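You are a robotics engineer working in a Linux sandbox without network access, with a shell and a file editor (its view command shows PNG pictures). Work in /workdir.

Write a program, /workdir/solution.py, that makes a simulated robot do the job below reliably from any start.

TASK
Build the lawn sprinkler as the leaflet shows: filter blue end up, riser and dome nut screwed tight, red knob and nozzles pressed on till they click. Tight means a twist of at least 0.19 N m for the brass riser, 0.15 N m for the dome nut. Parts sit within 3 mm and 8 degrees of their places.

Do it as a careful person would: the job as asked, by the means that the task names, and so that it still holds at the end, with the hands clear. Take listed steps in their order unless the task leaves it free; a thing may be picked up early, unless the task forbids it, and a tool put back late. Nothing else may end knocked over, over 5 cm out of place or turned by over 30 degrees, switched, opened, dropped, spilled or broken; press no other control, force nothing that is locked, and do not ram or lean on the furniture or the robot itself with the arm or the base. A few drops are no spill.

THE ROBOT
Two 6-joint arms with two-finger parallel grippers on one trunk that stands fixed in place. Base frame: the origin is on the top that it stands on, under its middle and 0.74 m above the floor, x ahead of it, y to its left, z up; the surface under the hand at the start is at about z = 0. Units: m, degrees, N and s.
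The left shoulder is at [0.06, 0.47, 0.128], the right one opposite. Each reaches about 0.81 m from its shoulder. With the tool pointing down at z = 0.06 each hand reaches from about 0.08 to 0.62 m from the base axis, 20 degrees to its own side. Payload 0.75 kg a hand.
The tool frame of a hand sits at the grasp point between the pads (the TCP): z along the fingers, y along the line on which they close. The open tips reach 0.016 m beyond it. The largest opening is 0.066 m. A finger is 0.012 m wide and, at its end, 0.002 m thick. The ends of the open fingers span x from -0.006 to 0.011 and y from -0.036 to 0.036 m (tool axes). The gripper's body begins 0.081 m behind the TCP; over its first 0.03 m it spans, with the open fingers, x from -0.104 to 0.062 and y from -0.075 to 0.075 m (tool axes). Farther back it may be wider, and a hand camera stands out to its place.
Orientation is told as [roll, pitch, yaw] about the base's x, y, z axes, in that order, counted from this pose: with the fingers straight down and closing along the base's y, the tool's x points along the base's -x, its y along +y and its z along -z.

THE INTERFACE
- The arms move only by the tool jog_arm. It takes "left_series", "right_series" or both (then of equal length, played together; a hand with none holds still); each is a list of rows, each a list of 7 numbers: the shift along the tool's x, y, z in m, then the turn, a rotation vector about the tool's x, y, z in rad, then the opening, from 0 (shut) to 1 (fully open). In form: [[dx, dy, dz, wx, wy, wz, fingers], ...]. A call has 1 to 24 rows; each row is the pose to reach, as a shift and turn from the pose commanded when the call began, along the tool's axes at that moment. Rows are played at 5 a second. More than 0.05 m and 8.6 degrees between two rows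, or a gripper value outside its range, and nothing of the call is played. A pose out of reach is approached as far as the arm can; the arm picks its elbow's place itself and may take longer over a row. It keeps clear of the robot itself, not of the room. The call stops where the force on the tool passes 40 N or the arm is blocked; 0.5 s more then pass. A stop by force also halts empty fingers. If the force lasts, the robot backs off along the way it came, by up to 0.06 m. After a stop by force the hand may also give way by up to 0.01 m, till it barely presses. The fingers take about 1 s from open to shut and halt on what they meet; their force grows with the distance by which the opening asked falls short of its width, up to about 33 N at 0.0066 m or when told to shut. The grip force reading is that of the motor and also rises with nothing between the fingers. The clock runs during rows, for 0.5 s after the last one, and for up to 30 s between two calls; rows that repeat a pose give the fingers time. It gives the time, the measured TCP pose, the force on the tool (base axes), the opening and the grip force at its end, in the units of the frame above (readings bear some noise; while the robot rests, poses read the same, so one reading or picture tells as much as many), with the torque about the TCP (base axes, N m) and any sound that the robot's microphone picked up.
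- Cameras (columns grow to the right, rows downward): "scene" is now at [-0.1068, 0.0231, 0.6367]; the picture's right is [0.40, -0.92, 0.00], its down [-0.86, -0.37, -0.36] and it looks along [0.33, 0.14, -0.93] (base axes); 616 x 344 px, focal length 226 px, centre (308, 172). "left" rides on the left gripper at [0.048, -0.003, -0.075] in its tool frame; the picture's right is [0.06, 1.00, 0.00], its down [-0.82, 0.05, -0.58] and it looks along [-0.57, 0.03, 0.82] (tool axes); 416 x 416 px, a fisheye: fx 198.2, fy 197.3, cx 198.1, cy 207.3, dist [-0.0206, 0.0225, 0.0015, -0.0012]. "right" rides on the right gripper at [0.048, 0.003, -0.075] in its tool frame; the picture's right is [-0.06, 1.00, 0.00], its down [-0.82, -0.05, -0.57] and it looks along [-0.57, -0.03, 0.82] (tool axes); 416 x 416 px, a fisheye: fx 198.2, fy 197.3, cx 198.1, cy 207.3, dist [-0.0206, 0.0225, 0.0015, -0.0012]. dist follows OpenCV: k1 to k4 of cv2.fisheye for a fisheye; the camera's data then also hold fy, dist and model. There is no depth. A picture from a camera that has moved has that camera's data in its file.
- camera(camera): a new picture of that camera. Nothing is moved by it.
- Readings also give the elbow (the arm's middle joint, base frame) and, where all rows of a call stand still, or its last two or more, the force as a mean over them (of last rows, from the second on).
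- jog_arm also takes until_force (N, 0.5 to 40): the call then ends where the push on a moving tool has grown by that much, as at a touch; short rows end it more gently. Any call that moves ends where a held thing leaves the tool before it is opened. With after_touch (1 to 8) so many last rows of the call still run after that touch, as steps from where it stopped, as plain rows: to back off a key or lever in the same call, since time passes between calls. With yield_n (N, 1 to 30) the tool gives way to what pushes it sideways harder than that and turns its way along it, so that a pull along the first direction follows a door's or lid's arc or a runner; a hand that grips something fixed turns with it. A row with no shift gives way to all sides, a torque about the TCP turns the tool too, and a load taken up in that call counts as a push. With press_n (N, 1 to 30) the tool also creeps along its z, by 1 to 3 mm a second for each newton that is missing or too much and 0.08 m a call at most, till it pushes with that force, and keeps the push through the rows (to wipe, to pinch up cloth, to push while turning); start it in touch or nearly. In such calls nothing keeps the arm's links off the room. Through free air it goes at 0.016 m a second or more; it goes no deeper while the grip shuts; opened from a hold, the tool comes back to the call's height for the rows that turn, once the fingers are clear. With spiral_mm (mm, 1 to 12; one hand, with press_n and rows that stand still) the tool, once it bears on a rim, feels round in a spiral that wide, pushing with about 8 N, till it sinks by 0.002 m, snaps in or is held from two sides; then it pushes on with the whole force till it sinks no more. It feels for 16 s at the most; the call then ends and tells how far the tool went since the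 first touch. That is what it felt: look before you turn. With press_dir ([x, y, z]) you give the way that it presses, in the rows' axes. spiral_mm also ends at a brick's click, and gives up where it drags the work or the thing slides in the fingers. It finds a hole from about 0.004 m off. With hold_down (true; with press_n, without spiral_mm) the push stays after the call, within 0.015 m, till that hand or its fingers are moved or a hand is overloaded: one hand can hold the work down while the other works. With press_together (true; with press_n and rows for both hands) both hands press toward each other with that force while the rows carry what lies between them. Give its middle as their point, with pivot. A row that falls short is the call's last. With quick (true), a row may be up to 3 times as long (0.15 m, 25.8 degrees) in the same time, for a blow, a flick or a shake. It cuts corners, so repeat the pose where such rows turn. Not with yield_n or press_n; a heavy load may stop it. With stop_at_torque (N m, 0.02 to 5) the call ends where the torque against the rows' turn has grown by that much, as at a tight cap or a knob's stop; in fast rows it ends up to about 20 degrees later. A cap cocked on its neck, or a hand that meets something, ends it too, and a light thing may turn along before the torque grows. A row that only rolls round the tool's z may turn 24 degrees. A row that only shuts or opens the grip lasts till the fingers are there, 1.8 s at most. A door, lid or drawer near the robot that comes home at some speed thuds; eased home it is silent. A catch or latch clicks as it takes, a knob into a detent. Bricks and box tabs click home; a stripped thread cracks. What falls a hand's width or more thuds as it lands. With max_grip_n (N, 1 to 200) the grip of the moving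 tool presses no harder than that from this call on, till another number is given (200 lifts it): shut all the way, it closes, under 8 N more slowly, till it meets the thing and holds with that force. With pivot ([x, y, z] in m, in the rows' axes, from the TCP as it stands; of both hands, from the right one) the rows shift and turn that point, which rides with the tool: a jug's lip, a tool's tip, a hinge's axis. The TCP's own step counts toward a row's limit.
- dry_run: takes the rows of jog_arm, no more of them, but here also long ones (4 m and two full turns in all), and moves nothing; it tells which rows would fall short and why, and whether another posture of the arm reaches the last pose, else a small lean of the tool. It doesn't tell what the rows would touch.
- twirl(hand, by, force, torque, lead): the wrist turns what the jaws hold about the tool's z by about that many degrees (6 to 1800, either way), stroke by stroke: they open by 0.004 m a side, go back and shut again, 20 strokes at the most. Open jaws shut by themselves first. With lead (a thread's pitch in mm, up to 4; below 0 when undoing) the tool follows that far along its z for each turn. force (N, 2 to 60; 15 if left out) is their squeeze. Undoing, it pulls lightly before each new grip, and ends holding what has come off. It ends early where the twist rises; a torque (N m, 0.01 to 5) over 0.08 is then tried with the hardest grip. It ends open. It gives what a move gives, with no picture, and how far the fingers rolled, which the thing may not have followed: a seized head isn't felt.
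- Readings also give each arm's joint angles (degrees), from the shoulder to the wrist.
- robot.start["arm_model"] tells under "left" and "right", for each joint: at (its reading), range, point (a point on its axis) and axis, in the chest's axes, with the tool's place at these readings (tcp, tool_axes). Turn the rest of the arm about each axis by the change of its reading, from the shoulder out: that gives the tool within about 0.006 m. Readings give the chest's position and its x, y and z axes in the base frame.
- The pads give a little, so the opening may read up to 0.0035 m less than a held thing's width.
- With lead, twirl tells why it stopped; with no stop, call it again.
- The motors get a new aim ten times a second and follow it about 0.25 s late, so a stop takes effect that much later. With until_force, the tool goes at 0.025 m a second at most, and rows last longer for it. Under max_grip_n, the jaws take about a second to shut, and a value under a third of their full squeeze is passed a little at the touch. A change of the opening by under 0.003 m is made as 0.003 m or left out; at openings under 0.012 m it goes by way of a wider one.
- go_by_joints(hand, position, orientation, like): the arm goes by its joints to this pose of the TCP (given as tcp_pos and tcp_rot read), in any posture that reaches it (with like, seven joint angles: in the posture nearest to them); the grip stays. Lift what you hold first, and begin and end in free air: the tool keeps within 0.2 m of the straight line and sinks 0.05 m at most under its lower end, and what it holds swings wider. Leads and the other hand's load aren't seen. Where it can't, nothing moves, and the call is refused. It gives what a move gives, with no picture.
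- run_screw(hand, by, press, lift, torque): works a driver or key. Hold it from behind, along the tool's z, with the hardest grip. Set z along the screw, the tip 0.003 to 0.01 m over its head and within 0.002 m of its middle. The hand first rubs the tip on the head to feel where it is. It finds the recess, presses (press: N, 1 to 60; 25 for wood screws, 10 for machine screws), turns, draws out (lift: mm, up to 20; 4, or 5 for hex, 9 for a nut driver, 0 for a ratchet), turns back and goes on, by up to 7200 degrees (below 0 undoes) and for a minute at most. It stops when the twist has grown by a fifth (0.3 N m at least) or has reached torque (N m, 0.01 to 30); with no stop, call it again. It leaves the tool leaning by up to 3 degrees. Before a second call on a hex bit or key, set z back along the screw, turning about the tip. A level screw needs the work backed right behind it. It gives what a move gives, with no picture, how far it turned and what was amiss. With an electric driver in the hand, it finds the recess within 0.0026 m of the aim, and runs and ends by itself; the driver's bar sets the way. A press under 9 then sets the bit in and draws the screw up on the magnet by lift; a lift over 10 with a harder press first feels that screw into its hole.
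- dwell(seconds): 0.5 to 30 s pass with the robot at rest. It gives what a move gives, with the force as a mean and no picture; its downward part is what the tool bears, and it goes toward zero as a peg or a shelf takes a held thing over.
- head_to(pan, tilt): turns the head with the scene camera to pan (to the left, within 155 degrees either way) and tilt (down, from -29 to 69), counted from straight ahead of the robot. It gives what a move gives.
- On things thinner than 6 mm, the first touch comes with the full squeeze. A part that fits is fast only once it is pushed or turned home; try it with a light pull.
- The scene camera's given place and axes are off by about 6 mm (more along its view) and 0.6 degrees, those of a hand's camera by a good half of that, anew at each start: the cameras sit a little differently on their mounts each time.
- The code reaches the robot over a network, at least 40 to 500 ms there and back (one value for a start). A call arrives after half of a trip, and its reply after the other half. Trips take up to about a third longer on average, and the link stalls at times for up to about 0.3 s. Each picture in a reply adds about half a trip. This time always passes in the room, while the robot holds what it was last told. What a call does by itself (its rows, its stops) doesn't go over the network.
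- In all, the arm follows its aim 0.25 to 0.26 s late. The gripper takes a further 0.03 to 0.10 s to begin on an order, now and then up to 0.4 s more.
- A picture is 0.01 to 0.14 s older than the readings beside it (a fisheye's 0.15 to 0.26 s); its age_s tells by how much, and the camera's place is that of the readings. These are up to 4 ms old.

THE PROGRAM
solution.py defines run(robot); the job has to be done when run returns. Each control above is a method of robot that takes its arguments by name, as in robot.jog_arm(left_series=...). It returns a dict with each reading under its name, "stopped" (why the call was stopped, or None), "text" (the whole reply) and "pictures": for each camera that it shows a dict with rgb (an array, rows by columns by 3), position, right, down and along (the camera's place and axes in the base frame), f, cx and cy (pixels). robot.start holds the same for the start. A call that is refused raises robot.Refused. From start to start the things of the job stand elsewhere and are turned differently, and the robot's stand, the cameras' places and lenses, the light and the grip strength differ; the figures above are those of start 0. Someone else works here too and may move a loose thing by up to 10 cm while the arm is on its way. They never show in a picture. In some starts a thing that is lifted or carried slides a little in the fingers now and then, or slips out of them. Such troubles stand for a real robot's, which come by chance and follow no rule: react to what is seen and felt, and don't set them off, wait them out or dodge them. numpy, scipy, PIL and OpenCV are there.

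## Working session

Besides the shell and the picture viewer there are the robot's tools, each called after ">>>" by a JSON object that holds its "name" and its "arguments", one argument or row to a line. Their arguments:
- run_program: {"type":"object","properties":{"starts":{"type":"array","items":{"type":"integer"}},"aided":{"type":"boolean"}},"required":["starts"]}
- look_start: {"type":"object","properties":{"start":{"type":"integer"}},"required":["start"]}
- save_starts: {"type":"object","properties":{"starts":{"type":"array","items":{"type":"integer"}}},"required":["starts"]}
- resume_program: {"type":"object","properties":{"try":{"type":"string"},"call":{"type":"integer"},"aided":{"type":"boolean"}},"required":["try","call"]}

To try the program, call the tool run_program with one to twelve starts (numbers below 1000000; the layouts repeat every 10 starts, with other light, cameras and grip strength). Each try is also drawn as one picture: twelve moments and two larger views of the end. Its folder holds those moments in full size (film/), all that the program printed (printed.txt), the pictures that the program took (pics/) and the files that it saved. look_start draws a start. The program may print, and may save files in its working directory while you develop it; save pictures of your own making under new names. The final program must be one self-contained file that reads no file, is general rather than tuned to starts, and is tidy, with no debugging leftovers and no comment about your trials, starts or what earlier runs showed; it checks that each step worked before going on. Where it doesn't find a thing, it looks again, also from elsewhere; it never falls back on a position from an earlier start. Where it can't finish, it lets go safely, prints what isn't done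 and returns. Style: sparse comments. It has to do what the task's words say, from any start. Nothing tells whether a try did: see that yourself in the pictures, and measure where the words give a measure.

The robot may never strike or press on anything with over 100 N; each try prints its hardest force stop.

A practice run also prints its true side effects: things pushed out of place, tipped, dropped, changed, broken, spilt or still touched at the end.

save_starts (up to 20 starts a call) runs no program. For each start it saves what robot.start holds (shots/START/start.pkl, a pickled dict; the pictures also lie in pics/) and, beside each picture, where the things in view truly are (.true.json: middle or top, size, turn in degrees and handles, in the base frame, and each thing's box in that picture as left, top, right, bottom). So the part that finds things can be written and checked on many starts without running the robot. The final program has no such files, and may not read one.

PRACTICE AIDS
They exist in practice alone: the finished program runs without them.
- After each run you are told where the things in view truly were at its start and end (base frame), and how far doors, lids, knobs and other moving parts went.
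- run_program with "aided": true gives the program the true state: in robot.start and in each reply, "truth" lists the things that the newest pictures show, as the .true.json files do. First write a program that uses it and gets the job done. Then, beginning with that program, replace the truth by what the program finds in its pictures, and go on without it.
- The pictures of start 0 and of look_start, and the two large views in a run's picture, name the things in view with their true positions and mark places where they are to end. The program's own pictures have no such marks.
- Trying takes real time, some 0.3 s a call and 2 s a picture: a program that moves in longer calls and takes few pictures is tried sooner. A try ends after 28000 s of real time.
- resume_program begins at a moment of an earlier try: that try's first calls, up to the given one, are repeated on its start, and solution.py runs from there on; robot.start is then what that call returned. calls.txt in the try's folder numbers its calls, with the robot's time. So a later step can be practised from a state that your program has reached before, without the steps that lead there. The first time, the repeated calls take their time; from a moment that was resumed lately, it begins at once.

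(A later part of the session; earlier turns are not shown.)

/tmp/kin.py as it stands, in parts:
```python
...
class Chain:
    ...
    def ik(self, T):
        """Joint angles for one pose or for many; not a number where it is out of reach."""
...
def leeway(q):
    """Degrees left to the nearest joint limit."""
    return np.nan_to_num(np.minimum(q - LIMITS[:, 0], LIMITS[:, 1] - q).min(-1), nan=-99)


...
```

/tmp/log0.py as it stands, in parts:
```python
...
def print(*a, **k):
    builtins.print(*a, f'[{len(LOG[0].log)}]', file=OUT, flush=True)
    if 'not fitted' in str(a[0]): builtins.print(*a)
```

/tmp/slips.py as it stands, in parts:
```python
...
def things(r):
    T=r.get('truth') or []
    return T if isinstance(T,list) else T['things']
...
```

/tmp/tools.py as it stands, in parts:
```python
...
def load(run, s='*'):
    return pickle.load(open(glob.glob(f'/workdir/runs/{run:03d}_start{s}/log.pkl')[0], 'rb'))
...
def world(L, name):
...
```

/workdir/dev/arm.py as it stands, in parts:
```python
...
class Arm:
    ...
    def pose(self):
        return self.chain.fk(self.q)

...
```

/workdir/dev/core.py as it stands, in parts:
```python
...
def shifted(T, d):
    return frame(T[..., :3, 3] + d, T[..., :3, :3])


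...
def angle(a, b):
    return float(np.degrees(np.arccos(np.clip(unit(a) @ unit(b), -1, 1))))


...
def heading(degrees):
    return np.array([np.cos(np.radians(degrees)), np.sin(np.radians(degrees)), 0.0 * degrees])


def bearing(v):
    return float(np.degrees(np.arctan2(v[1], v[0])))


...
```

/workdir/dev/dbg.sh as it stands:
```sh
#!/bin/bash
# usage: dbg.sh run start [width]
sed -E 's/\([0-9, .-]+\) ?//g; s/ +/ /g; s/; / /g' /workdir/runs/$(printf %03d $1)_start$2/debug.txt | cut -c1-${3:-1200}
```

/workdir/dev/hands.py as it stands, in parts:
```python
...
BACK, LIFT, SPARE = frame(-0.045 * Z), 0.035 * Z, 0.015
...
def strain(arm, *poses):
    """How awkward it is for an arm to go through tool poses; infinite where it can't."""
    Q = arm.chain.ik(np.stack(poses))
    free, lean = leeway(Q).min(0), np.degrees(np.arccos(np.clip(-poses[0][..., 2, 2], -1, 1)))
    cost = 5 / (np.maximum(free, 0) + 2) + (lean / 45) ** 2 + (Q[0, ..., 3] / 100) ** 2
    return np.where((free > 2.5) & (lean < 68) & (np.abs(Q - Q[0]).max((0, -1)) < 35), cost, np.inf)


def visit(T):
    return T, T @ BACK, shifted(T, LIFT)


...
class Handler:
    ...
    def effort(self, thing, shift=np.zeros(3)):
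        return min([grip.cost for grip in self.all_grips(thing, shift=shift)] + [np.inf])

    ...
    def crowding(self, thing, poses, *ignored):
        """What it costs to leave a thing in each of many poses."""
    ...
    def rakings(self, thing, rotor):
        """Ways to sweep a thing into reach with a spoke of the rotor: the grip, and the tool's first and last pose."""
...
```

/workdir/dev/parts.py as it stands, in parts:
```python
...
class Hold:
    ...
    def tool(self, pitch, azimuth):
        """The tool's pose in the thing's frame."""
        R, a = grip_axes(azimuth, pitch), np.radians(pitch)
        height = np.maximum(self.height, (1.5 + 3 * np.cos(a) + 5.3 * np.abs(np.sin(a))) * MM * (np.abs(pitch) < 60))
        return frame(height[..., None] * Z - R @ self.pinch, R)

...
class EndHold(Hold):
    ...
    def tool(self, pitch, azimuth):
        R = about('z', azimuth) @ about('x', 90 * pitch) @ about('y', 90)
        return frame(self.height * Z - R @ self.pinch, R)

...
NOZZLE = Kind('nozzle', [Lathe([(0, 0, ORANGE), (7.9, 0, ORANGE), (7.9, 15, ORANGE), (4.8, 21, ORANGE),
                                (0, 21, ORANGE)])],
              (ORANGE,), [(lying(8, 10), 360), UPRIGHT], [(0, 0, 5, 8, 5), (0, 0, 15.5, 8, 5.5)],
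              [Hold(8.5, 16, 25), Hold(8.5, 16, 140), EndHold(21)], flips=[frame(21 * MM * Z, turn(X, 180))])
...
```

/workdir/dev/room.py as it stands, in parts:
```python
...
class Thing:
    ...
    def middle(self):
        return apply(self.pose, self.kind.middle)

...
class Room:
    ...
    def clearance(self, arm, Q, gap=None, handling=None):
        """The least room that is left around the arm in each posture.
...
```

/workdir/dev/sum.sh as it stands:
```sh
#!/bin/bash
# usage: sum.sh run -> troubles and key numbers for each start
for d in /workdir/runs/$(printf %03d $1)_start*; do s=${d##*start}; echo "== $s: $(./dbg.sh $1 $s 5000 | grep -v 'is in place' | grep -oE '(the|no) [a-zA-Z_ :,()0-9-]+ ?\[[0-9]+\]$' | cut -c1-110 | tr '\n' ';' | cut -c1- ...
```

>>> {"name": "run_program", "arguments": {
  "starts": [57,58,59,60,61,62,63,64],
  "aided": true
}}

```text
start 57: the program ran to its end; ended at 1734 s after 974 calls; force stops 0; side effects: none; picture: runs/044_start57/film.png
truly, at the start (base frame, m): sprinkler foot middle [0.302, -0.095, 0.023], turned 24.0 degrees; water filter middle [0.163, -0.352, 0.018], turned 169.0 degrees; nylon bush middle [0.219, -0.385, 0.018], turned 84.0 degrees; nylon bush middle [0.225, -0.335, 0.018], turned 84.0 degrees; sprinkler rotor middle [0.068, 0.188, 0.016], turned 74.0 degrees; brass riser middle [0.076, -0.098, 0.013], turned 77.0 degrees; spray nozzle middle [0.219, 0.138, 0.008], turned -140.0 degrees; spray nozzle middle [0.127, 0.073, 0.008], turned 66.0 degrees; spray nozzle middle [0.203, 0.298, 0.008], turned 24.0 degrees; dome nut middle [0.252, -0.472, 0.012], turned 35.0 degrees; flow knob middle [0.299, -0.384, 0.008], turned 164.0 degrees; parts board middle [0.225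, -0.333, 0.01], turned 84.0 degrees
truly, at the end (base frame, m): sprinkler foot middle [0.296, -0.095, 0.023], turned 27.0 degrees; sprinkler rotor middle [0.268, -0.119, 0.118], turned 148.0 degrees; brass riser middle [0.278, -0.104, 0.091], turned -168.0 degrees; spray nozzle middle [0.242, -0.162, 0.137], turned 26.0 degrees; spray nozzle middle [0.345, -0.106, 0.137], turned -59.0 degrees; spray nozzle middle [0.245, -0.044, 0.137], turned 25.0 degrees; dome nut middle [0.278, -0.104, 0.151], turned -147.0 degrees; flow knob middle [0.333, -0.076, 0.044], turned 159.0 degrees

start 58: the program ran to its end; ended at 2572 s after 1664 calls; force stops 1, the hardest at 40 N; side effects: none; picture: runs/044_start58/film.png
truly, at the start (base frame, m): sprinkler foot middle [0.291, 0.113, 0.023], turned -103.0 degrees; water filter middle [0.038, -0.141, 0.018], turned -26.0 degrees; nylon bush middle [0.108, -0.168, 0.018], turned 92.0 degrees; nylon bush middle [0.107, -0.118, 0.018], turned 92.0 degrees; sprinkler rotor middle [0.009, 0.271, 0.016], turned 147.0 degrees; brass riser middle [0.287, -0.371, 0.013], turned -149.0 degrees; spray nozzle middle [0.215, 0.282, 0.008], turned 121.0 degrees; spray nozzle middle [0.06, 0.124, 0.008], turned -175.0 degrees; spray nozzle middle [0.321, 0.274, 0.008], turned 87.0 degrees; dome nut middle [0.193, -0.333, 0.012], turned 75.0 degrees; flow knob middle [-0.008, -0.297, 0.008], turned 178.0 degrees
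truly, at the end (base frame, m): sprinkler foot middle [0.286, 0.117, 0.023], turned -105.0 degrees; sprinkler rotor middle [0.289, 0.121, 0.118], turned 169.0 degrees; brass riser middle [0.292, 0.137, 0.091], turned 170.0 degrees; spray nozzle middle [0.241, 0.182, 0.137], turned 5.0 degrees; spray nozzle middle [0.279, 0.071, 0.137], turned 17.0 degrees; spray nozzle middle [0.356, 0.16, 0.137], turned 70.0 degrees; dome nut middle [0.292, 0.137, 0.151], turned 167.0 degrees; flow knob middle [0.276, 0.077, 0.044], turned 145.0 degrees

start 59: the program ran to its end; ended at 2488 s after 1305 calls; force stops 0; side effects: none; picture: runs/044_start59/film.png
truly, at the start (base frame, m): sprinkler foot middle [0.392, 0.111, 0.023], turned 42.0 degrees; water filter middle [0.517, -0.015, 0.018], turned -119.0 degrees; nylon bush middle [0.146, -0.129, 0.018], turned 73.0 degrees; nylon bush middle [0.161, -0.081, 0.018], turned 73.0 degrees; sprinkler rotor middle [0.479, 0.415, 0.016], turned -113.0 degrees; brass riser middle [0.149, -0.26, 0.013], turned 157.0 degrees; spray nozzle middle [0.609, 0.204, 0.008], turned 141.0 degrees; spray nozzle middle [0.315, 0.211, 0.008], turned 143.0 degrees; spray nozzle middle [0.663, 0.076, 0.008], turned 43.0 degrees; dome nut middle [0.47, 0.006, 0.012], turned -120.0 degrees; flow knob middle [0.203, 0.071, 0.008], turned 150.0 degrees; parts board middle [0.161, -0.079, 0.01], turned 73.0 degrees; leaflet middle [0.142, 0.254, 0.133], turned 37.0 degrees
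truly, at the end (base frame, m): sprinkler foot middle [0.452, 0.154, 0.023], turned 42.0 degrees; nylon bush middle [0.436, 0.14, 0.098], turned 50.0 degrees; nylon bush middle [0.436, 0.139, 0.134], turned 70.0 degrees; sprinkler rotor middle [0.424, 0.152, 0.118], turned 40.0 degrees; brass riser middle [0.436, 0.14, 0.091], turned -119.0 degrees; spray nozzle middle [0.502, 0.152, 0.137], turned 119.0 degrees; spray nozzle middle [0.413, 0.075, 0.137], turned 101.0 degrees; spray nozzle middle [0.663, 0.076, 0.008], turned 43.0 degrees; dome nut middle [0.436, 0.14, 0.151], turned 111.0 degrees; flow knob middle [0.482, 0.181, 0.044], turned -30.0 degrees
not fitted: nozzle

start 60: the program ran to its end; ended at 1644 s after 1001 calls; force stops 0; side effects: none; picture: runs/044_start60/film.png
truly, at the start (base frame, m): sprinkler foot middle [0.157, 0.073, 0.023], turned -90.0 degrees; water filter middle [0.09, -0.241, 0.018], turned -89.0 degrees; nylon bush middle [0.354, -0.164, 0.018], turned 108.0 degrees; nylon bush middle [0.339, -0.117, 0.018], turned 108.0 degrees; sprinkler rotor middle [0.313, 0.336, 0.016], turned -76.0 degrees; brass riser middle [0.03, -0.11, 0.013], turned -17.0 degrees; spray nozzle middle [0.278, 0.195, 0.008], turned -6.0 degrees; spray nozzle middle [0.196, 0.524, 0.008], turned 153.0 degrees; spray nozzle middle [0.201, 0.211, 0.008], turned 16.0 degrees; dome nut middle [0.346, 0.085, 0.012], turned -105.0 degrees; flow knob middle [0.216, -0.259, 0.008], turned -132.0 degrees; parts board middle [0.338, -0.115, 0.01], turned 108.0 degrees
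truly, at the end (base frame, m): sprinkler foot middle [0.205, 0.076, 0.023], turned -86.0 degrees; nylon bush middle [0.203, 0.097, 0.134], turned 80.0 degrees; sprinkler rotor middle [0.208, 0.113, 0.118], turned -18.0 degrees; brass riser middle [0.203, 0.097, 0.091], turned -178.0 degrees; spray nozzle middle [0.223, 0.162, 0.137], turned -116.0 degrees; spray nozzle middle [0.136, 0.083, 0.137], turned 46.0 degrees; spray nozzle middle [0.248, 0.047, 0.137], turned -25.0 degrees; dome nut middle [0.203, 0.097, 0.151], turned 124.0 degrees; flow knob middle [0.207, 0.035, 0.044], turned -170.0 degrees

start 61: the program ran to its end; ended at 2299 s after 1256 calls; force stops 0; side effects: none; picture: runs/044_start61/film.png
truly, at the start (base frame, m): sprinkler foot middle [0.347, 0.125, 0.023], turned 134.0 degrees; water filter middle [0.439, -0.097, 0.018], turned 47.0 degrees; nylon bush middle [0.17, -0.082, 0.018], turned 35.0 degrees; nylon bush middle [0.211, -0.054, 0.018], turned 35.0 degrees; sprinkler rotor middle [0.52, 0.339, 0.016], turned 32.0 degrees; brass riser middle [0.547, 0.035, 0.013], turned -88.0 degrees; spray nozzle middle [0.483, 0.183, 0.008], turned 161.0 degrees; spray nozzle middle [0.479, -0.01, 0.008], turned 53.0 degrees; spray nozzle middle [0.596, 0.22, 0.008], turned 158.0 degrees; dome nut middle [0.419, -0.041, 0.012], turned -31.0 degrees; flow knob middle [0.387, -0.13, 0.008], turned -137.0 degrees; leaflet middle [0.229, 0.302, 0.133], turned 57.0 degrees; parts board middle [0.213, -0.052, 0.01], turned 35.0 degrees
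truly, at the end (base frame, m): sprinkler foot middle [0.347, 0.125, 0.023], turned 133.0 degrees; sprinkler rotor middle [0.374, 0.098, 0.118], turned -132.0 degrees; brass riser middle [0.361, 0.11, 0.091], turned 9.0 degrees; spray nozzle middle [0.297, 0.089, 0.137], turned 93.0 degrees; spray nozzle middle [0.376, 0.175, 0.137], turned 64.0 degrees; spray nozzle middle [0.412, 0.064, 0.137], turned -70.0 degrees; dome nut middle [0.361, 0.11, 0.151], turned 103.0 degrees; flow knob middle [0.319, 0.155, 0.044], turned -123.0 degrees

start 62: the program ran to its end; ended at 1914 s after 1104 calls; force stops 0; side effects: none; picture: runs/044_start62/film.png
truly, at the start (base frame, m): sprinkler foot middle [0.296, 0.021, 0.023], turned 43.0 degrees; water filter middle [0.681, -0.211, 0.018], turned -162.0 degrees; nylon bush middle [0.628, -0.181, 0.018], turned 96.0 degrees; nylon bush middle [0.623, -0.132, 0.018], turned 96.0 degrees; sprinkler rotor middle [0.11, 0.235, 0.016], turned -124.0 degrees; brass riser middle [0.376, -0.125, 0.013], turned -168.0 degrees; spray nozzle middle [0.486, 0.055, 0.008], turned -156.0 degrees; spray nozzle middle [0.387, 0.159, 0.008], turned -126.0 degrees; spray nozzle middle [0.138, 0.115, 0.008], turned 35.0 degrees; dome nut middle [0.52, -0.396, 0.012], turned -43.0 degrees; flow knob middle [0.461, -0.276, 0.008], turned 24.0 degrees; leaflet middle [0.176, -0.263, 0.133], turned 144.0 degrees; parts board middle [0.622, -0.13, 0.01], turned 96.0 degrees
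truly, at the end (base frame, m): sprinkler foot middle [0.294, 0.021, 0.023], turned 44.0 degrees; sprinkler rotor middle [0.295, 0.004, 0.118], turned -98.0 degrees; brass riser middle [0.279, 0.006, 0.091], turned 121.0 degrees; spray nozzle middle [0.237, -0.048, 0.137], turned -137.0 degrees; spray nozzle middle [0.252, 0.069, 0.137], turned 32.0 degrees; spray nozzle middle [0.345, -0.003, 0.137], turned 8.0 degrees; dome nut middle [0.279, 0.006, 0.151], turned -77.0 degrees; flow knob middle [0.323, 0.049, 0.044], turned 25.0 degrees

start 63: the simulator could not run this start; take another

start 64: the program ran to its end; ended at 2267 s after 1078 calls; force stops 0; side effects: none; picture: runs/044_start64/film.png
truly, at the start (base frame, m): sprinkler foot middle [0.418, 0.098, 0.023], turned 34.0 degrees; water filter middle [0.279, 0.137, 0.007], turned -26.0 degrees; nylon bush middle [0.22, -0.199, 0.018], turned 35.0 degrees; nylon bush middle [0.261, -0.17, 0.018], turned 35.0 degrees; sprinkler rotor middle [0.5, 0.338, 0.016], turned 36.0 degrees; brass riser middle [0.278, -0.008, 0.013], turned -57.0 degrees; spray nozzle middle [0.43, -0.111, 0.008], turned 7.0 degrees; spray nozzle middle [0.658, 0.294, 0.008], turned -145.0 degrees; spray nozzle middle [0.662, 0.212, 0.008], turned 27.0 degrees; dome nut middle [0.176, -0.021, 0.012], turned 37.0 degrees; flow knob middle [0.191, 0.107, 0.008], turned -102.0 degrees; parts board middle [0.263, -0.169, 0.01], turned 35.0 degrees
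truly, at the end (base frame, m): sprinkler foot middle [0.418, 0.098, 0.023], turned 34.0 degrees; nylon bush middle [0.401, 0.086, 0.134], turned 62.0 degrees; sprinkler rotor middle [0.418, 0.087, 0.118], turned -86.0 degrees; brass riser middle [0.401, 0.086, 0.091], turned 127.0 degrees; spray nozzle middle [0.372, 0.024, 0.137], turned 5.0 degrees; spray nozzle middle [0.469, 0.09, 0.137], turned 74.0 degrees; spray nozzle middle [0.363, 0.142, 0.137], turned 121.0 degrees; dome nut middle [0.401, 0.086, 0.151], turned -143.0 degrees; flow knob middle [0.452, 0.121, 0.044], turned -41.0 degrees
```

```bash
cd /workdir/dev; ./sum.sh 44; ./dbg.sh 44 59 700
```

```text
== 57: the red knob is not where it was [226];the sprinkler is built [1621];
== 58: the left arm was held up: stopped in row 2 (left hand): the force on the tool passed its limit at 40 N (the re;the riser does not go on [1080];the nozzle is not where it was [2480];the sprinkler is built [2779];
== 59: no grip on the nozzle was found [297];no grip on the nozzle was found [331];no grip on the nozzle was found [369];no grip on the nozzle was found [399];no grip on the nozzle was found [2059];no grip on the nozzle was found [2096];no grip on the nozzle was found [2134];no grip on the nozzle was found [2170];no grip on the nozzle was found [2211];no grip on the nozzle was found [2249];no grip on the nozzle was found [2285];no grip on the nozzle was found [2316];the nozzle could not be fitted [2316];
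== 60: the nozzle is not where it was [1188];the sprinkler is built [1692];
== 61: the red knob is not where it was [230];the right arm cannot reach [465];the sprinkler is built [2142];
== 62: the dome nut is not where it was [1087];the sprinkler is built [1837];
== 64: the nozzle is not where it was [1489];the sprinkler is built [1827];
left [-0. 0.33 -0.25 -1.78 0.18 0.71] [440.37 144.97] 43.3 right [-0.03 0.15 0.28 2.98 -2.09 1.19] [432.63 149.81] 43.4 take nozzle l 90 0.7 set [28. 18.]  no grip on the nozzle was found [297]
no grip on the nozzle was found [331]
no grip on the nozzle was found [369]
no grip on the nozzle was found [399]
take red knob l -5 1.2 gate [-0.2 0.2] left [-0. 0.2 0.2] 9 36.2 0 13 36.0 0 17 34.9 1  the red knob is in place [473]
take filter r 25 0.9 set [35. 3.] up take filter l -5 0.5 gate [ 0.4 -0.1] left [ 0. -0.1 -0.7]  rise -1.2 0.88 the filter is in place [647]
take riser r -90 0.7 set [ 27. -19.]  take riser r -45 1.9 set [31. 3.] up take riser l 0 0.6 gate [-0.1 0.3] left [ 0.1 -0.4 5.3] r 284 3.3 r 299 2.0 r 299 1.1 -49:0.41  rise -0.9 0.69 the riser is in place [913]
take bush r -17 1.1 set [35. 3.] up take bush l -5 1.0 gate [0.1 0.1] left [-0.2 -0.1 0.3]  rise 0.5 0.77 the bush is in place [1091]
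take rotor l -5 0.4 gate [-0.2 -0.2] left [ 0. -0.1 0.3]  rise -0.6 0.83 the rotor is in place [1224]
take bush r -17 1.2 set [35. 3.] up take bush l -5 1.0 gate [-0.3 0.4] left [0.1 0. 0.3]  rise 1.0 0.78 the bush is in place [1366]
take dome nut r 17 1.3 set [31. 3.] up take dome nut l 0 0.9 gate [-0. 0.] left [-0.3 -0.6 7. ] felt [-1.2 -1.3 5.3] r 274 3.9 r 298 5.3 r 299 3.7 r 298 2.6 r 299 0.9 r 304 0.9 r 299 1.2 68:0.22 67:0.14 65:0.21 64:0.15 62:0.20 61:0.13 59:0.06 56:-0.00 53:0.16 51:0.07 48:-0.04 44:0.12 42:0.22 42:0.22 40:0.24 40:0.25 39:0.30  rise 0.6 0.72 the dome nut is in place [1649]
spin [8 8 8 8 8 7 2 7 7 7 8 8] take nozzle l 90 0.7 set [45. 30.]  take nozzle l -45 1.9 set [45. 31.] up take nozzle l -5 0.6 gate [-0.2 0.2] left [ 0.7 -0.7 5.8] -0.0,-0.0 -0.2,0.6 -0.2,0.6 -0.1,0.4 -0.0,0.3 0.1,0.3 0.1,0.3 0.4,0.4 0.4,0.4 0.5,0.3 0.5,0.3 0.6,0.3 1.1,0.5 1.2,0.5 1.3,0.6 2.0,0.5 2.0,0.6 3.0,0.9 3.0,0.8 3.0,0.9 9 127.0 0 13 124.7 0 17 120.1 1  the nozzle is in place [1864]
spin [8 8 8 7 7 7 3 7 8 8 8 8] take nozzle l 110 1.8 set [45. 30.]  take nozzle l -45 1.9 set [45. 31.] up take nozzle l -5 0.6 gate [-0.4 0.2] left [ 0.5 -0.4 4.9] 0.2,0.1 0.1,0.1 0.3,0.1 0.3,0.2 0.4,0.3 0.7,0.4 0.8,0.4 1.3,0.4 3.2,0.9 3.3,1.3 3.3,1.5 9 127.2 0 13 125.1 0 17 120.5 1  the nozzle is in place [2058]
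spin [9 8 8 7 7 7 2 7 7 7 8 8] no grip on the nozzle was found [2059]
spin [9 8 8 7 7 7 2 7 7 7 8 8] no grip on the nozzle was found [2096]
spin [9 9 8 7 7 7 2 7 7 7 8 9] no grip on the nozzle was found [2134]
spin [10 9 8 7 7 7 2 7 7 7 8 9] no grip on the nozzle was found [2170]
spin [9 9 8 7 7 7 2 7 7 7 9 9] no grip on the nozzle was found [2211]
spin [9 9 8 7 7 7 2 7 7 7 8 9] no grip on the nozzle was found [2249]
spin [10 9 8 8 7 7 2 7 7 8 8 9] no grip on the nozzle was found [2285]
spin [9 9 8 7 7 7 2 7 7 7 8 8] no grip on the nozzle was found [2316]
the nozzle could not be fitted [2316]
not fitted: nozzle [2318]
```

```bash
cd /workdir/dev; cat plan.py | head -60; for r in ../runs/04*_start*9 ../runs/03*_start*9; do echo $r; grep -o "rake[^;]*;" $r/debug.txt; sed -n 1p $r/debug.txt | cut -c1-300; done
```

```text
from tools import *
import sys, time
LAY = pickle.load(open('layouts.pkl', 'rb'))
LEAF = {0: (-0.17, -0.07, 4), 7: (-0.16, -0.07, 4), 8: (-0.24, -0.09, 10)}
def world(k, jitter=0, seed=0):
    rng = np.random.default_rng(seed); link = FakeLink([(0, 0, {})]); arms = []
    class A(Arm):
        q = None; gap = JAW
        def __init__(s, hand):
            s.hand, s.chain, s.stated, s.link, s.load, s.opening = hand, CH[hand], CH[hand], link, None, 1.0
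            s.q = np.array([-25, -25, 75, 0, 100, 0.]); s.mount = frame([0.048, 0, -0.075], np.array([[0, 1, 0], [-0.82, 0, -0.57], [-0.57, 0, 0.82]]).T)
        def follow(s, path, pace=0): s.q = path[-1]
    room = Room([A('left'), A('right')]); T = []
    for t in LAY[k]:
        c, yaw, n = np.array(t['centre']), t['yaw'], t['name']; c0 = c * [1, 1, 0] + np.r_[rng.normal(size=2) * jitter, 0] * ('b' not in n.split()[-1][:1])
        if 'foot' in n: T.insert(0, Thing(FOOT, frame(c * [1, 1, 0] - 0.021 * heading(yaw), turn(Z, yaw))))
        elif 'leaflet' in n: room.leaflet = frame(c * [1, 1, 0], turn(Z, yaw - 90))
        elif 'riser' in n: T.append(Thing(RISER, frame(c0, turn(Z, yaw + 180)) @ lying(12.9, 56.5, 6)))
        elif 'nozzle' in n: T.append(Thing(NOZZLE, frame(c0, turn(Z, yaw + 180)) @ lying(8, 10.5)))
        elif 'filter' in n: T.append(Thing(FILTER, frame(c0, turn(Z, yaw + 180)) @ (lying(6.4, 18) if t['tilt'] else np.eye(4))))
        elif 'bush' in n: T.append(Thing(BUSH, frame(c0 + 0.014 * Z)))
        else: T.append(Thing({'knob': KNOB, 'rotor': ROTOR, 'nut': NUT, 'board': BOARD}[n.split()[-1]], frame(c0, turn(Z, yaw + 180))))
    if k in LEAF: room.leaflet = place_of(LEAF[k])
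    room.things = T
    return link, room
def simulate(k, jitter=0, seed=0):
    link, room = world(k, jitter, seed); job = Job(link, room, None); H = job.hands; out = []; t0 = time.time()
    def go(arm, T):
        try: room.hand_over(arm); room.go(arm, arm.chain.ik(T))
        except Trouble: out.append('NOWAY'); arm.q = arm.chain.ik(T)
    p = job.better_place()
    if p is not None: out.append(f'drag{((p - job.foot.pose[:3, 3])[:2] * 100).round()}'); job.foot.pose = frame(p, job.foot.pose[:3, :3])
    for thing in [t for t in room.things if t.kind in (NUT, NOZZLE)]:
        with room.as_if_built(): ok = H.all_grips(thing)
        if ok: continue
        try: g = H.easiest(thing)
        except Trouble: out.append(f'NOEARLY{(thing.middle[:2] * 100).round(1)}'); continue
        a = g.arm; T = thing.pose @ g.hold.tool(g.pitch, g.azimuth); a.gap = g.hold.width + SPARE; a.opening = 0
        go(a, T @ BACK); a.load, a.held, a.grasp, a.q = thing, g, inv(T) @ thing.pose, a.chain.ik(shifted(T, LIFT)); a.__class__.pose = property(lambda s: s.chain.fk(s.q))
        def put(arm, pose, axes):
            T = carrying(arm, pose, axes); go(arm, shifted(T, LIFT)); thing.pose = T @ arm.grasp; arm.load = None; arm.q = arm.chain.ik(T @ BACK); out.append(f'early {a.hand[0]}{g.pitch:.0f}({g.cost:.0f})>{(thing.middle[:2] * 100).round()}' + 'up' * thing.upright)
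        H.set_down = put
        with room.as_if_built(): H.put_away(a)
    for n, step in enumerate(STEPS):
        loose = [t for t in room.things if t.kind is step.kind and not t.fitted]
        thing = min(loose, key=lambda t: min([grip.cost for grip in H.all_grips(t)] + [99]))
        out.append(thing.kind.name.split()[-1][:3])
        if step.kind is NOZZLE:
            rotor = job.base(step); pose = rotor.pose; best = []
            for spin in range(0, 360, 30):
                room.move(rotor, pose @ frame(R=turn(Z, spin))); best.append(min([g.cost for g in job.fittings(step, thing).values()] + [99]) + 4 * bool(spin))
            room.move(rotor, pose @ frame(R=turn(Z, 30 * np.argmin(best))))
            if np.argmin(best): out.append('spin')
        fit_ = job.fittings(step, thing)
        if not fit_: out.append('NOFIT')
        else:
            for _ in range(4):
                try: g, pose, axes = H.choose(thing, fit_)
                except Trouble: out.append(f'NOGRIP{(thing.middle[:2] * 100).round(1)}'); break
                a = g.arm; T = thing.pose @ g.hold.tool(g.pitch, g.azimuth); a.gap = g.hold.width + SPARE; a.opening = 0
../runs/040_start19
rake [-69.3 -69.3];
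left [ 0.01  0.37 -0.38 -1.8   0.37  0.59] 0.94 [380.22 101.28] 42.6; right [-0.02  0.01  0.38  3.01 -2.09  1.08] 0.78 [372.51 105.5 ] 43.1; take nozzle l 90 0.7; set [44. 24.] ; rake [-69.3 -69.3]; take rotor l 45 15.4; set [56. 14.] up; 
../runs/041_start29
rake [-69.3 -69.3];
rake [-69.3 -69.3];
rake [-69.3 -69.3];
rake [-69.3 -69.3];
left [ 0.01  0.28 -0.3  -1.8   0.35  0.65] 1.02 [379.99 101.4 ] 42.6; right [-0.02  0.07  0.3   2.99 -2.03  1.03] 0.95 [372.52 105.25] 43.1; take nozzle l 90 0.7; set [38. 23.] ; rake [-69.3 -69.3]; take rotor l 45 16.1; the left arm was held up: stopped in row 8 (left hand): the held thing left the
../runs/042_start39
rake [-69.3 -69.3];
left [ 0.01  0.25 -0.21 -1.8   0.19  0.81] 0.98 [380.25 101.  ] 42.8; right [-0.02  0.07  0.36  3.05 -2.08  1.11] 1.34 [372.21 105.38] 43.1; take nozzle l 90 0.7; set [38. 23.] ; rake [-69.3 -69.3]; take rotor l 45 16.1; set [56. 14.] up; take red knob l -5 1.2; gate [-0.4  0.4]; left [-0.1 -0.3  0.
../runs/043_start49
rake [-69.3 -69.3];
left [ 0.01  0.4  -0.33 -1.77  0.33  0.77] 1.06 [380.01 101.37] 42.7; right [-0.02 -0.01  0.33  3.04 -2.09  1.02] 0.9 [372.77 105.88] 43.2; take nozzle l 90 0.7; set [38. 23.] ; rake [-69.3 -69.3]; take rotor l 45 16.4; set [56. 14.] up; take red knob l -5 1.3; gate [ 0.1 -0. ]; left [ 0.1 -0.3  0.4
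../runs/044_start59
left [-0.    0.33 -0.25 -1.78  0.18  0.71] [440.37 144.97] 43.3; right [-0.03  0.15  0.28  2.98 -2.09  1.19] [432.63 149.81] 43.4; take nozzle l 90 0.7; set [28. 18.] ; no grip on the nozzle was found [297]
../runs/03*_start*9grep: ../runs/03*_start*9/debug.txt: No such file or directory
sed: can't read ../runs/03*_start*9/debug.txt: No such file or directory
```

View /workdir/runs/044_start59/film.png

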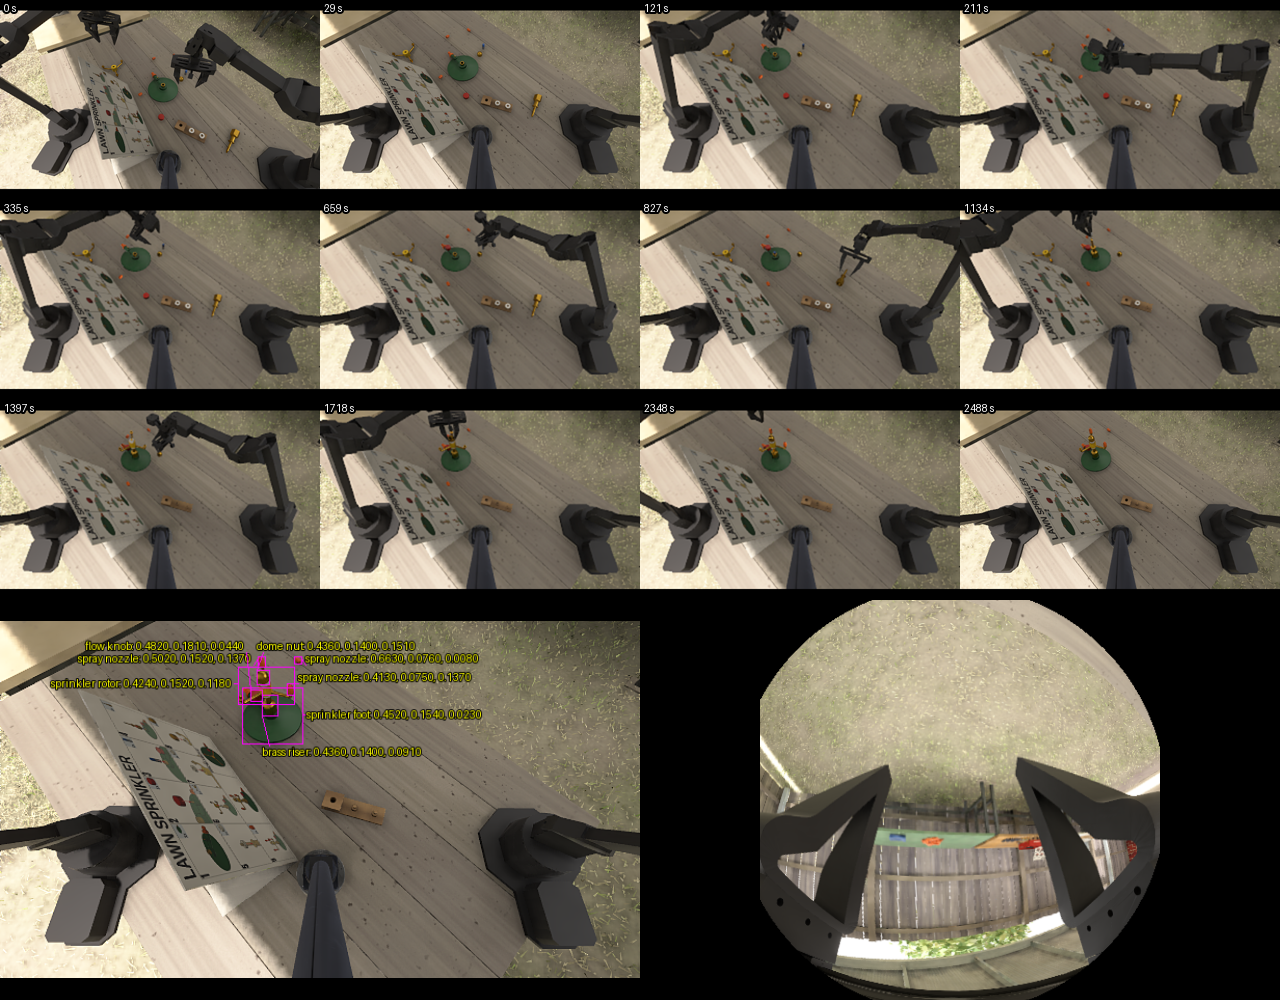

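```bash
cd /workdir/dev; cat tools.py | head -70; cat resume.py
```

```text
import numpy as np, cv2, pickle, glob, json
from scipy.spatial.transform import Rotation as Rot
from scipy.optimize import least_squares
def load(run, s='*'):
    return pickle.load(open(glob.glob(f'/workdir/runs/{run:03d}_start{s}/log.pkl')[0], 'rb'))
def grid(ims, n, path='/tmp/a.png'):
    ims = list(ims)
    h = max(i.shape[0] for i in ims); w = max(i.shape[1] for i in ims)
    ims = [cv2.copyMakeBorder(i, 0, h - i.shape[0], 0, w - i.shape[1], cv2.BORDER_CONSTANT) for i in ims]
    while len(ims) % n: ims.append(ims[0] * 0)
    g = np.vstack([np.hstack(ims[i:i + n]) for i in range(0, len(ims), n)])
    cv2.imwrite(path, g[:, :, ::-1])
def up(im, k): return cv2.resize(np.ascontiguousarray(im), None, fx=k, fy=k, interpolation=cv2.INTER_CUBIC)
from core import *
def draw(view, items, k=4, box=None, idx=None, reach=None, flip=True, all_edges=False):
    im = up(view.rgb.astype(np.uint8), k)
    for i in (range(len(items)) if idx is None else idx):
        if not any(s.traced for s in items[i][0]): continue
        P, px, nrm, col = outline(view, items, i)
        for q in px: cv2.circle(im, tuple(np.round(((q + 0.5) * k - 0.5) * 16).astype(int)), 14, (255, 0, 255), -1, cv2.LINE_AA, 4)
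        if reach and len(px):
            off, w = find_edges(view, px, nrm, col, reach)
            for q, ww in zip(px + off[:, None] * nrm, w):
                if ww > 0.15: cv2.circle(im, tuple(np.round(((q + 0.5) * k - 0.5) * 16).astype(int)), 10, (0, 255, 255), -1, cv2.LINE_AA, 4)
    if box: im = im[box[1] * k:box[3] * k, box[0] * k:box[2] * k]
    return im[::-1, ::-1] if flip else im
def devfit(views, make, x0, reaches=(12, 8, 5, 3, 2, 2), prior=None, scale=None, verbose=False):
    """make(x) -> for each view a list of items. Geometry may depend on x: residual = distance of edge points to new outline."""
    from scipy.spatial import cKDTree
    x = np.array(x0, float)
    for reach in reaches:
        obs = []
        for v, items in zip(views, make(x)):
            for i in range(len(items)):
                if not any(s.traced for s in items[i][0]): continue
                P, px, nrm, col = outline(v, items, i)
                if len(px) == 0: continue
                off, w = find_edges(v, px, nrm, col, reach)
                ok = w > 0.15
                obs.append((views.index(v), i, px[ok], nrm[ok], off[ok], w[ok], P[ok], items[i]))
        def raw(v, item):
            solids, T = item; P = []; D = []
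            for s in solids:
                if s.traced:
                    A = T @ s.T; p, d = s.contour(inv(A)[:3, 3], 2.0 * np.linalg.norm(apply(A, s.centre)) / v.f[0]); P.append(apply(A, p)); D.append(d @ A[:3, :3].T)
            return np.vstack(P), np.vstack(D)
        def res(y):
            M = make(y); out = []
            for vi, i, px, nrm, off, w, P0, _ in obs:
                P, D = raw(views[vi], M[vi][i])
                j = cKDTree(P).query(P0)[1]
                Q = P[j] + D[j] * ((P0 - P[j]) * D[j]).sum(1, keepdims=True)
                out.append(((views[vi].project(Q) - px) * nrm).sum(1) - off)
            return np.concatenate(out)
        r0 = res(x); W = np.concatenate([o[5] for o in obs])
        J = np.column_stack([np.clip((res(x + np.eye(len(x))[k] * 0.02) - r0) / 0.02, -8, 8) for k in range(len(x))])
        dx = np.zeros(len(x)); pw = np.full(len(x), 1e-3) if prior is None else 1 / np.array(prior, float) ** 2
        for it in range(8):
            r = r0 + J @ dx; c = max(0.35, reach / (2 + 2 * it))
            w = W / (1 + (r / c) ** 2)
            H = J.T @ (J * w[:, None]) / 0.5 + np.diag(pw)
            dx = -np.linalg.solve(H, J.T @ (w * r0) / 0.5 + pw * (x - x0))
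        x = x + dx
        if verbose: print(reach, len(r), np.median(np.abs(r)).round(3))
    return x, np.sqrt(np.diag(np.linalg.inv(H))), np.median(np.abs(r))
def mt(x): return frame(np.array(x[:3]) * MM, Rot.from_rotvec(np.radians(x[3:6])).as_matrix())
np.set_printoptions(precision=2, suppress=True, linewidth=180)
for _f in ('kin','parts','sight','arm','room','gauge','scout','hands','job'): exec(open(f'/workdir/dev/{_f}.py').read())
CH = {'left': Chain([0.06, 0.47, 0.128], -1), 'right': Chain([0.06, -0.47, 0.128], 1)}
PAL = np.array([[0,0,0],[0,255,0],[255,255,0],[255,0,0],[255,130,0],[0,80,255],[255,255,255],[150,60,160],[30,30,70],[0,0,0]], float)
"""usage: resume.py run start name  -> writes /workdir/dev/state.py and prints the call number"""
from tools import *
import sys, base64, zlib
L = load(int(sys.argv[1]), sys.argv[2]); st = dict(state(L, sys.argv[3] if len(sys.argv) > 3 else None))
def plain(v):
    if isinstance(v, np.ndarray): return ('np', v.tolist())
    if isinstance(v, np.generic): return v.item()
    if isinstance(v, dict): return {k: plain(x) for k, x in v.items()}
    if isinstance(v, (list, tuple)): return [plain(x) for x in v]
    return v
open('/workdir/dev/state.py', 'w').write('STATE = ' + repr(plain(st)) + '\n')
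print('resume', glob.glob(f'/workdir/runs/{int(sys.argv[1]):03d}_start{sys.argv[2]}')[0], 'call', st['call'], st['name'])
```

```bash
cd /workdir/dev; sed -n '70,200p' tools.py; sed -n '60,100p' plan.py
```

```text
PAL = np.array([[0,0,0],[0,255,0],[255,255,0],[255,0,0],[255,130,0],[0,80,255],[255,255,255],[150,60,160],[30,30,70],[0,0,0]], float)
def classes(v): return (v.colour @ PAL).clip(0, 255).astype(np.uint8)
def start(s): return pickle.load(open(f'/workdir/shots/{s}/start.pkl', 'rb'))
def plot(series, w=420, h=300, title=''):
    im = np.full((h, w, 3), 255, np.uint8); allv = np.concatenate([np.asarray(s) for s in series]); lo, hi = allv.min() - 1e-3, allv.max() + 1e-3
    for s, c in zip(series, [(200, 0, 0), (0, 0, 220), (0, 150, 0), (150, 0, 150), (0, 0, 0), (200, 150, 0)]):
        P = np.column_stack([10 + np.arange(len(s)) * (w - 20) / (len(s) - 1), h - 10 - (np.asarray(s) - lo) / (hi - lo) * (h - 35)]).astype(np.int32)
        cv2.polylines(im, [P], False, c, 1, cv2.LINE_AA)
        for p in P: cv2.circle(im, tuple(map(int, p)), 2, c, -1)
    cv2.putText(im, f'{title} range {hi - lo:.2f}', (5, 15), 0, 0.5, (0, 0, 0)); return im
KINDS = {k.name: k for k in (FOOT, KNOB, FILTER, RISER, BUSH, ROTOR, NUT, NOZZLE, BOARD)}
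class FakeLink:
    def __init__(s, L): s.reading = L[0][2]; s.robot = s; s.L = L
    def note(s, **k): pass
def state(L, name=None):
    return [kw for n, kw, r in L if n == 'note' and kw.get('tag') == 'state' and name in (None, kw['name'])][-1]
def arms_of(L, st=None):
    st = st or state(L); link = FakeLink(L); out = {}
    for hand, d in zip(('left', 'right'), st['arms']):
        a = Arm.__new__(Arm); side = 1 if hand == 'left' else -1
        a.link, a.hand, a.stated = link, hand, CH[hand]; a.chain = Chain(d['shoulder'], -side); a.offset, a.mount, a.load, a.opening = d['offset'], d['mount'], None, 1.0
        out[hand] = a
    return out
def view_at(L, arms, i):
    """The hand view of log entry i (a camera call)."""
    a = arms[L[i][1]['camera']]
    a.link.reading = next(r for n, kw, r in L[i::-1] if n not in ('note', 'camera'))
    a.link.picture = lambda c: View(L[i][2]['pictures'][c])
    v = a.look(); v.tool = a.pose; v.gap = a.gap
    return v
def crop(view, point, half, k, items=None, reach=None):
    c = view.project(apply(inv(view.pose), point)).round().astype(int)
    c = np.clip(c, half, 416 - half)
    return draw(view, items or [], k, (c[0] - half, c[1] - half, c[0] + half, c[1] + half), idx=[0] if items else [], reach=reach)
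def world(L, name):
    st = state(L, name); arms = list(arms_of(L, st).values())
    for a in arms: a.link.reading = L[0][2]
    room = Room(arms); room.leaflet = st['leaflet']
    for d in st['things']:
        t = Thing(KINDS[d['kind']], d['pose']); vars(t).update({k: v for k, v in d.items() if k != 'kind'}); room.things.append(t)
    for t in room.things: t.base = None if t.base is None else room.things[t.base]
    return room, Job(arms[0].link, room, Scout(arms[0].link, room))
                a = g.arm; T = thing.pose @ g.hold.tool(g.pitch, g.azimuth); a.gap = g.hold.width + SPARE; a.opening = 0
                go(a, T @ BACK); a.load, a.held, a.grasp, a.q = thing, g, inv(T) @ thing.pose, a.chain.ik(shifted(T, LIFT))
                out.append(f'{a.hand[0].upper()}{g.pitch:.0f}' + f'({g.cost:.0f})' * bool(g.cost > 3))
                if pose is None:
                    f = fit_[a, g.pitch]; T = carrying(a, job.seat(step), grip_axes(f.azimuth, f.pitch)); go(a, job.approach(step, T)[2]); out.append(f'={f.cost / 4:.1f}'); a.load = None; a.q = a.chain.ik(job.approach(step, T)[1]); break
                T = carrying(a, pose, axes); go(a, shifted(T, LIFT)); thing.pose = T @ a.grasp; a.load = None; a.q = a.chain.ik(T @ BACK)
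                out.append('>' + ('' if thing.upright else 'ly'))
            else: out.append('LOOP')
        thing.pose, thing.fitted, thing.base = job.seat(step), True, job.base(step); out.append('|')
    print(k, f'{time.time() - t0:.0f}s', ' '.join(out), flush=True)
if __name__ == '__main__':
    for k in map(int, sys.argv[1:]): simulate(k)
```

```bash
cd /workdir/dev; export PYTHONPATH=$PYTHONPATH:.; cat > /tmp/t.py <<'EOF'
from tools import *
import time
L = load(44, '59'); room, job = world(L, 'surveyed'); H = job.hands
for t in room.things: print(t.kind.name, (t.middle*1000).round(), round(bearing(t.pose[:3,2] if not t.upright else t.pose[:3,0])))
thing = max([t for t in room.things if t.kind is NOZZLE], key=lambda t: t.middle[0]); rotor = room.things[1]
n2 = [t for t in room.things if t.kind is NOZZLE and 0.58 < t.middle[0] < 0.63][0]; n2.pose = shifted(n2.pose, np.array([0.28,0.18,0.008]) - n2.middle)
print('table', H.table)
for way in range(120, 300, 15):
    print(way, [(round(H.effort(thing, l*heading(way)),1), round(float(H.crowding(thing, shifted(thing.pose, l*heading(way))[None])[0]),1)) for l in (0.03, 0.05, 0.07, 0.09, 0.11, 0.13)])
t0=time.time(); print(len(list(H.rakings(thing, rotor))), time.time()-t0)
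L = load(43, '49'); room, job = world(L, 'surveyed'); H = job.hands
thing = max([t for t in room.things if t.kind is NOZZLE], key=lambda t: t.middle[0]); rotor = room.things[1]
print((thing.middle*1000).round())
n2 = [t for t in room.things if t.kind is NOZZLE and 0.58 < t.middle[0] < 0.63][0]; n2.pose = shifted(n2.pose, np.array([0.38,0.23,0.008]) - n2.middle)
for way in range(120, 300, 15):
    print(way, [(round(H.effort(thing, l*heading(way)),1), round(float(H.crowding(thing, shifted(thing.pose, l*heading(way))[None])[0]),1)) for l in (0.03, 0.05, 0.07, 0.09, 0.11, 0.13)])
for g, a, b in H.rakings(thing, rotor): print(g.cost, g.arm.hand, g.pitch, g.azimuth, ((b-a)[:2,3]*1000).round(), (a[:3,3]*1000).round())
EOF
python3 /tmp/t.py
```

```text
foot [440. 145.  23.] 43
rotor [465. 426.  16.] 98
riser [ 154. -257.   13.] 158
red knob [208.  74.   7.] 0
dome nut [474.  12.  10.] 0
nozzle [317. 215.   7.] -36
nozzle [612. 210.   7.] -38
nozzle [669.  83.   7.] -134
filter [521. -10.  16.] 0
board [166. -75.  10.] -107
bush [165. -77.  18.] -107
bush [ 151. -125.   18.] -107
table [[-1.   -0.    0.06]
 [ 0.67 -0.74 -0.39]
 [ 0.11  0.99 -0.47]
 [ 0.91  0.41 -0.64]
 [ 0.83  0.56 -0.62]]
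120 [(inf, 0.0), (inf, 0.0), (np.float64(9.1), 0.0), (np.float64(3.5), 0.0), (np.float64(2.8), 0.0), (np.float64(2.8), 0.0)]
135 [(inf, 0.0), (inf, 0.0), (np.float64(6.8), 0.0), (np.float64(4.8), 0.0), (np.float64(2.8), 0.0), (np.float64(2.5), 0.0)]
150 [(inf, 0.0), (inf, 0.0), (np.float64(7.3), 0.0), (np.float64(3.9), 0.0), (np.float64(2.8), 0.0), (np.float64(2.6), 0.5)]
165 [(inf, 0.0), (inf, 0.0), (inf, 0.0), (np.float64(3.6), 0.0), (np.float64(3.0), 0.1), (np.float64(3.1), inf)]
180 [(inf, 0.0), (inf, 0.0), (inf, 0.0), (np.float64(8.3), 0.0), (np.float64(3.7), 0.0), (np.float64(3.3), 0.4)]
195 [(inf, 0.0), (inf, 0.0), (inf, 0.0), (inf, 0.0), (np.float64(2.8), 0.0), (np.float64(3.7), 0.0)]
210 [(inf, 0.0), (inf, 0.0), (inf, 0.0), (np.float64(7.4), 0.0), (np.float64(2.6), 0.0), (np.float64(1.8), 0.3)]
225 [(inf, 0.0), (inf, 0.0), (inf, 0.0), (np.float64(2.6), 0.0), (np.float64(6.6), 0.0), (np.float64(3.1), 0.0)]
240 [(inf, 0.0), (inf, 0.0), (inf, 0.0), (np.float64(2.9), 0.0), (np.float64(2.2), 0.0), (np.float64(1.8), 0.0)]
255 [(inf, 0.0), (inf, 0.0), (inf, 0.0), (np.float64(8.1), 0.0), (np.float64(2.6), 0.0), (np.float64(2.2), 0.0)]
270 [(inf, 0.0), (inf, 0.0), (inf, 0.0), (inf, 0.0), (inf, 0.0), (np.float64(3.0), 0.0)]
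285 [(inf, 0.0), (inf, 0.0), (inf, 0.0), (inf, 0.0), (inf, 0.0), (inf, 0.0)]
0 2.405531406402588
[667.  84.   7.]
120 [(inf, 0.0), (np.float64(10.6), 0.0), (np.float64(4.8), 0.0), (np.float64(3.4), 0.0), (np.float64(2.8), 0.0), (np.float64(2.8), 0.0)]
135 [(inf, 0.0), (inf, 0.0), (np.float64(3.8), 0.0), (np.float64(3.4), 0.0), (np.float64(2.8), 0.0), (np.float64(2.5), 0.0)]
150 [(inf, 0.0), (inf, 0.0), (np.float64(3.9), 0.0), (np.float64(3.5), 0.0), (np.float64(2.8), 0.0), (np.float64(2.5), 0.0)]
165 [(inf, 0.0), (inf, 0.0), (np.float64(6.8), 0.0), (np.float64(3.5), 0.0), (np.float64(2.8), 0.0), (np.float64(2.8), 0.0)]
180 [(inf, 0.0), (inf, 0.0), (inf, 0.0), (np.float64(5.8), 0.0), (np.float64(3.7), 0.0), (np.float64(2.8), 0.0)]
195 [(inf, 0.0), (inf, 0.0), (inf, 0.0), (inf, 0.0), (np.float64(2.3), 0.0), (np.float64(4.9), 0.0)]
210 [(inf, 0.0), (inf, 0.0), (inf, 0.0), (np.float64(7.3), 0.0), (np.float64(2.2), 0.0), (np.float64(1.7), 0.3)]
225 [(inf, 0.0), (inf, 0.0), (inf, 0.0), (np.float64(2.5), 0.0), (np.float64(7.9), 0.0), (np.float64(3.2), 0.0)]
240 [(inf, 0.0), (inf, 0.0), (inf, 0.0), (np.float64(2.8), 0.0), (np.float64(2.1), 0.0), (np.float64(1.8), 0.0)]
255 [(inf, 0.0), (inf, 0.0), (inf, 0.0), (np.float64(5.3), 0.0), (np.float64(2.5), 0.0), (np.float64(2.1), 0.0)]
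270 [(inf, 0.0), (inf, 0.0), (inf, 0.0), (inf, 0.0), (inf, 0.0), (np.float64(2.8), 0.0)]
285 [(inf, 0.0), (inf, 0.0), (inf, 0.0), (inf, 0.0), (inf, 0.0), (inf, 0.0)]
18.084157304221634 left 40.0 20.0 [-69. -69.] [646. 157.  33.]
16.384876297749706 left 45.0 150.0 [-69. -69.] [644. 156.  32.]
20.449058244007063 left 55.0 340.0 [-49. -85.] [629. 154.  31.]
21.20274795961905 left 55.0 220.0 [-49. -85.] [629. 154.  31.]
20.922554639079472 left 45.0 120.0 [-49. -85.] [628. 151.  32.]
```

```bash
cd /workdir/dev; export PYTHONPATH=$PYTHONPATH:.; cat > /tmp/t.py <<'EOF'
from tools import *
L = load(44, '59'); room, job = world(L, 'surveyed'); H = job.hands
thing = max([t for t in room.things if t.kind is NOZZLE], key=lambda t: t.middle[0]); arm = room.arms[0]
print(arm.chain.shoulder, room.leaflet[:3,3], bearing(room.leaflet[:3,0]))
hold = NOZZLE.holds[1]
for p in hold.pitches:
    for az in hold.azimuths:
        T = thing.pose @ hold.tool(np.array(p), np.array(az))
        lean = angle(T[:3,2], -Z)
        if lean < 75:
            Q = arm.chain.ik(np.stack(visit(T)))
            if np.isfinite(Q[0,0]): print(p, az, round(lean), Q[0], leeway(Q), strain(arm, *visit(T[None])), room.clearance(arm, Q[:2], hold.width+SPARE, thing)*1000)
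EOF
python3 /tmp/t.py
```

```text
[0.06 0.47 0.13] [0.15 0.26 0.  ] -52.00880000000003
1.0 40.0 40 [ 29.75  60.94  39.39  13.91  41.41 158.42] [ 5.06 10.25  5.99] [1.52] [-36.42 -15.37]
1.0 50.0 50 [ 29.09  55.55  55.4   30.52  22.94 141.75] [ 6.94  4.26 10.5 ] [2.13] [-57.5   -9.69]
1.0 60.0 60 [28.52 54.21 64.58 81.09 13.59 91.25] [-2.41 -1.36 -1.38] [inf] [-211.97  -76.97]
1.0 70.0 70 [ 28.08  55.43  69.62 132.7   20.62  39.81] [ -8.7  -15.79  -1.35] [inf] [-364.1  -271.76]
-1.0 40.0 40 [ 29.85  62.37  35.87  13.28  43.41 -20.72] [ 3.63 15.35  5.3 ] [1.7] [-36.65 -17.68]
-1.0 50.0 50 [ 29.18  56.02  53.62  28.89  24.03 -36.44] [ 8.03  5.13 11.7 ] [2.02] [-30.79  -3.93]
-1.0 60.0 60 [ 28.6   54.22  63.53  76.9   13.72 -84.4 ] [-2.28 -1.56 -0.99] [inf] [-25.89  -0.22]
-1.0 70.0 70 [  28.13   55.12   69.11  131.17   20.04 -138.52] [ -7.17 -14.76   0.73] [inf] [-125.37  -33.02]
```

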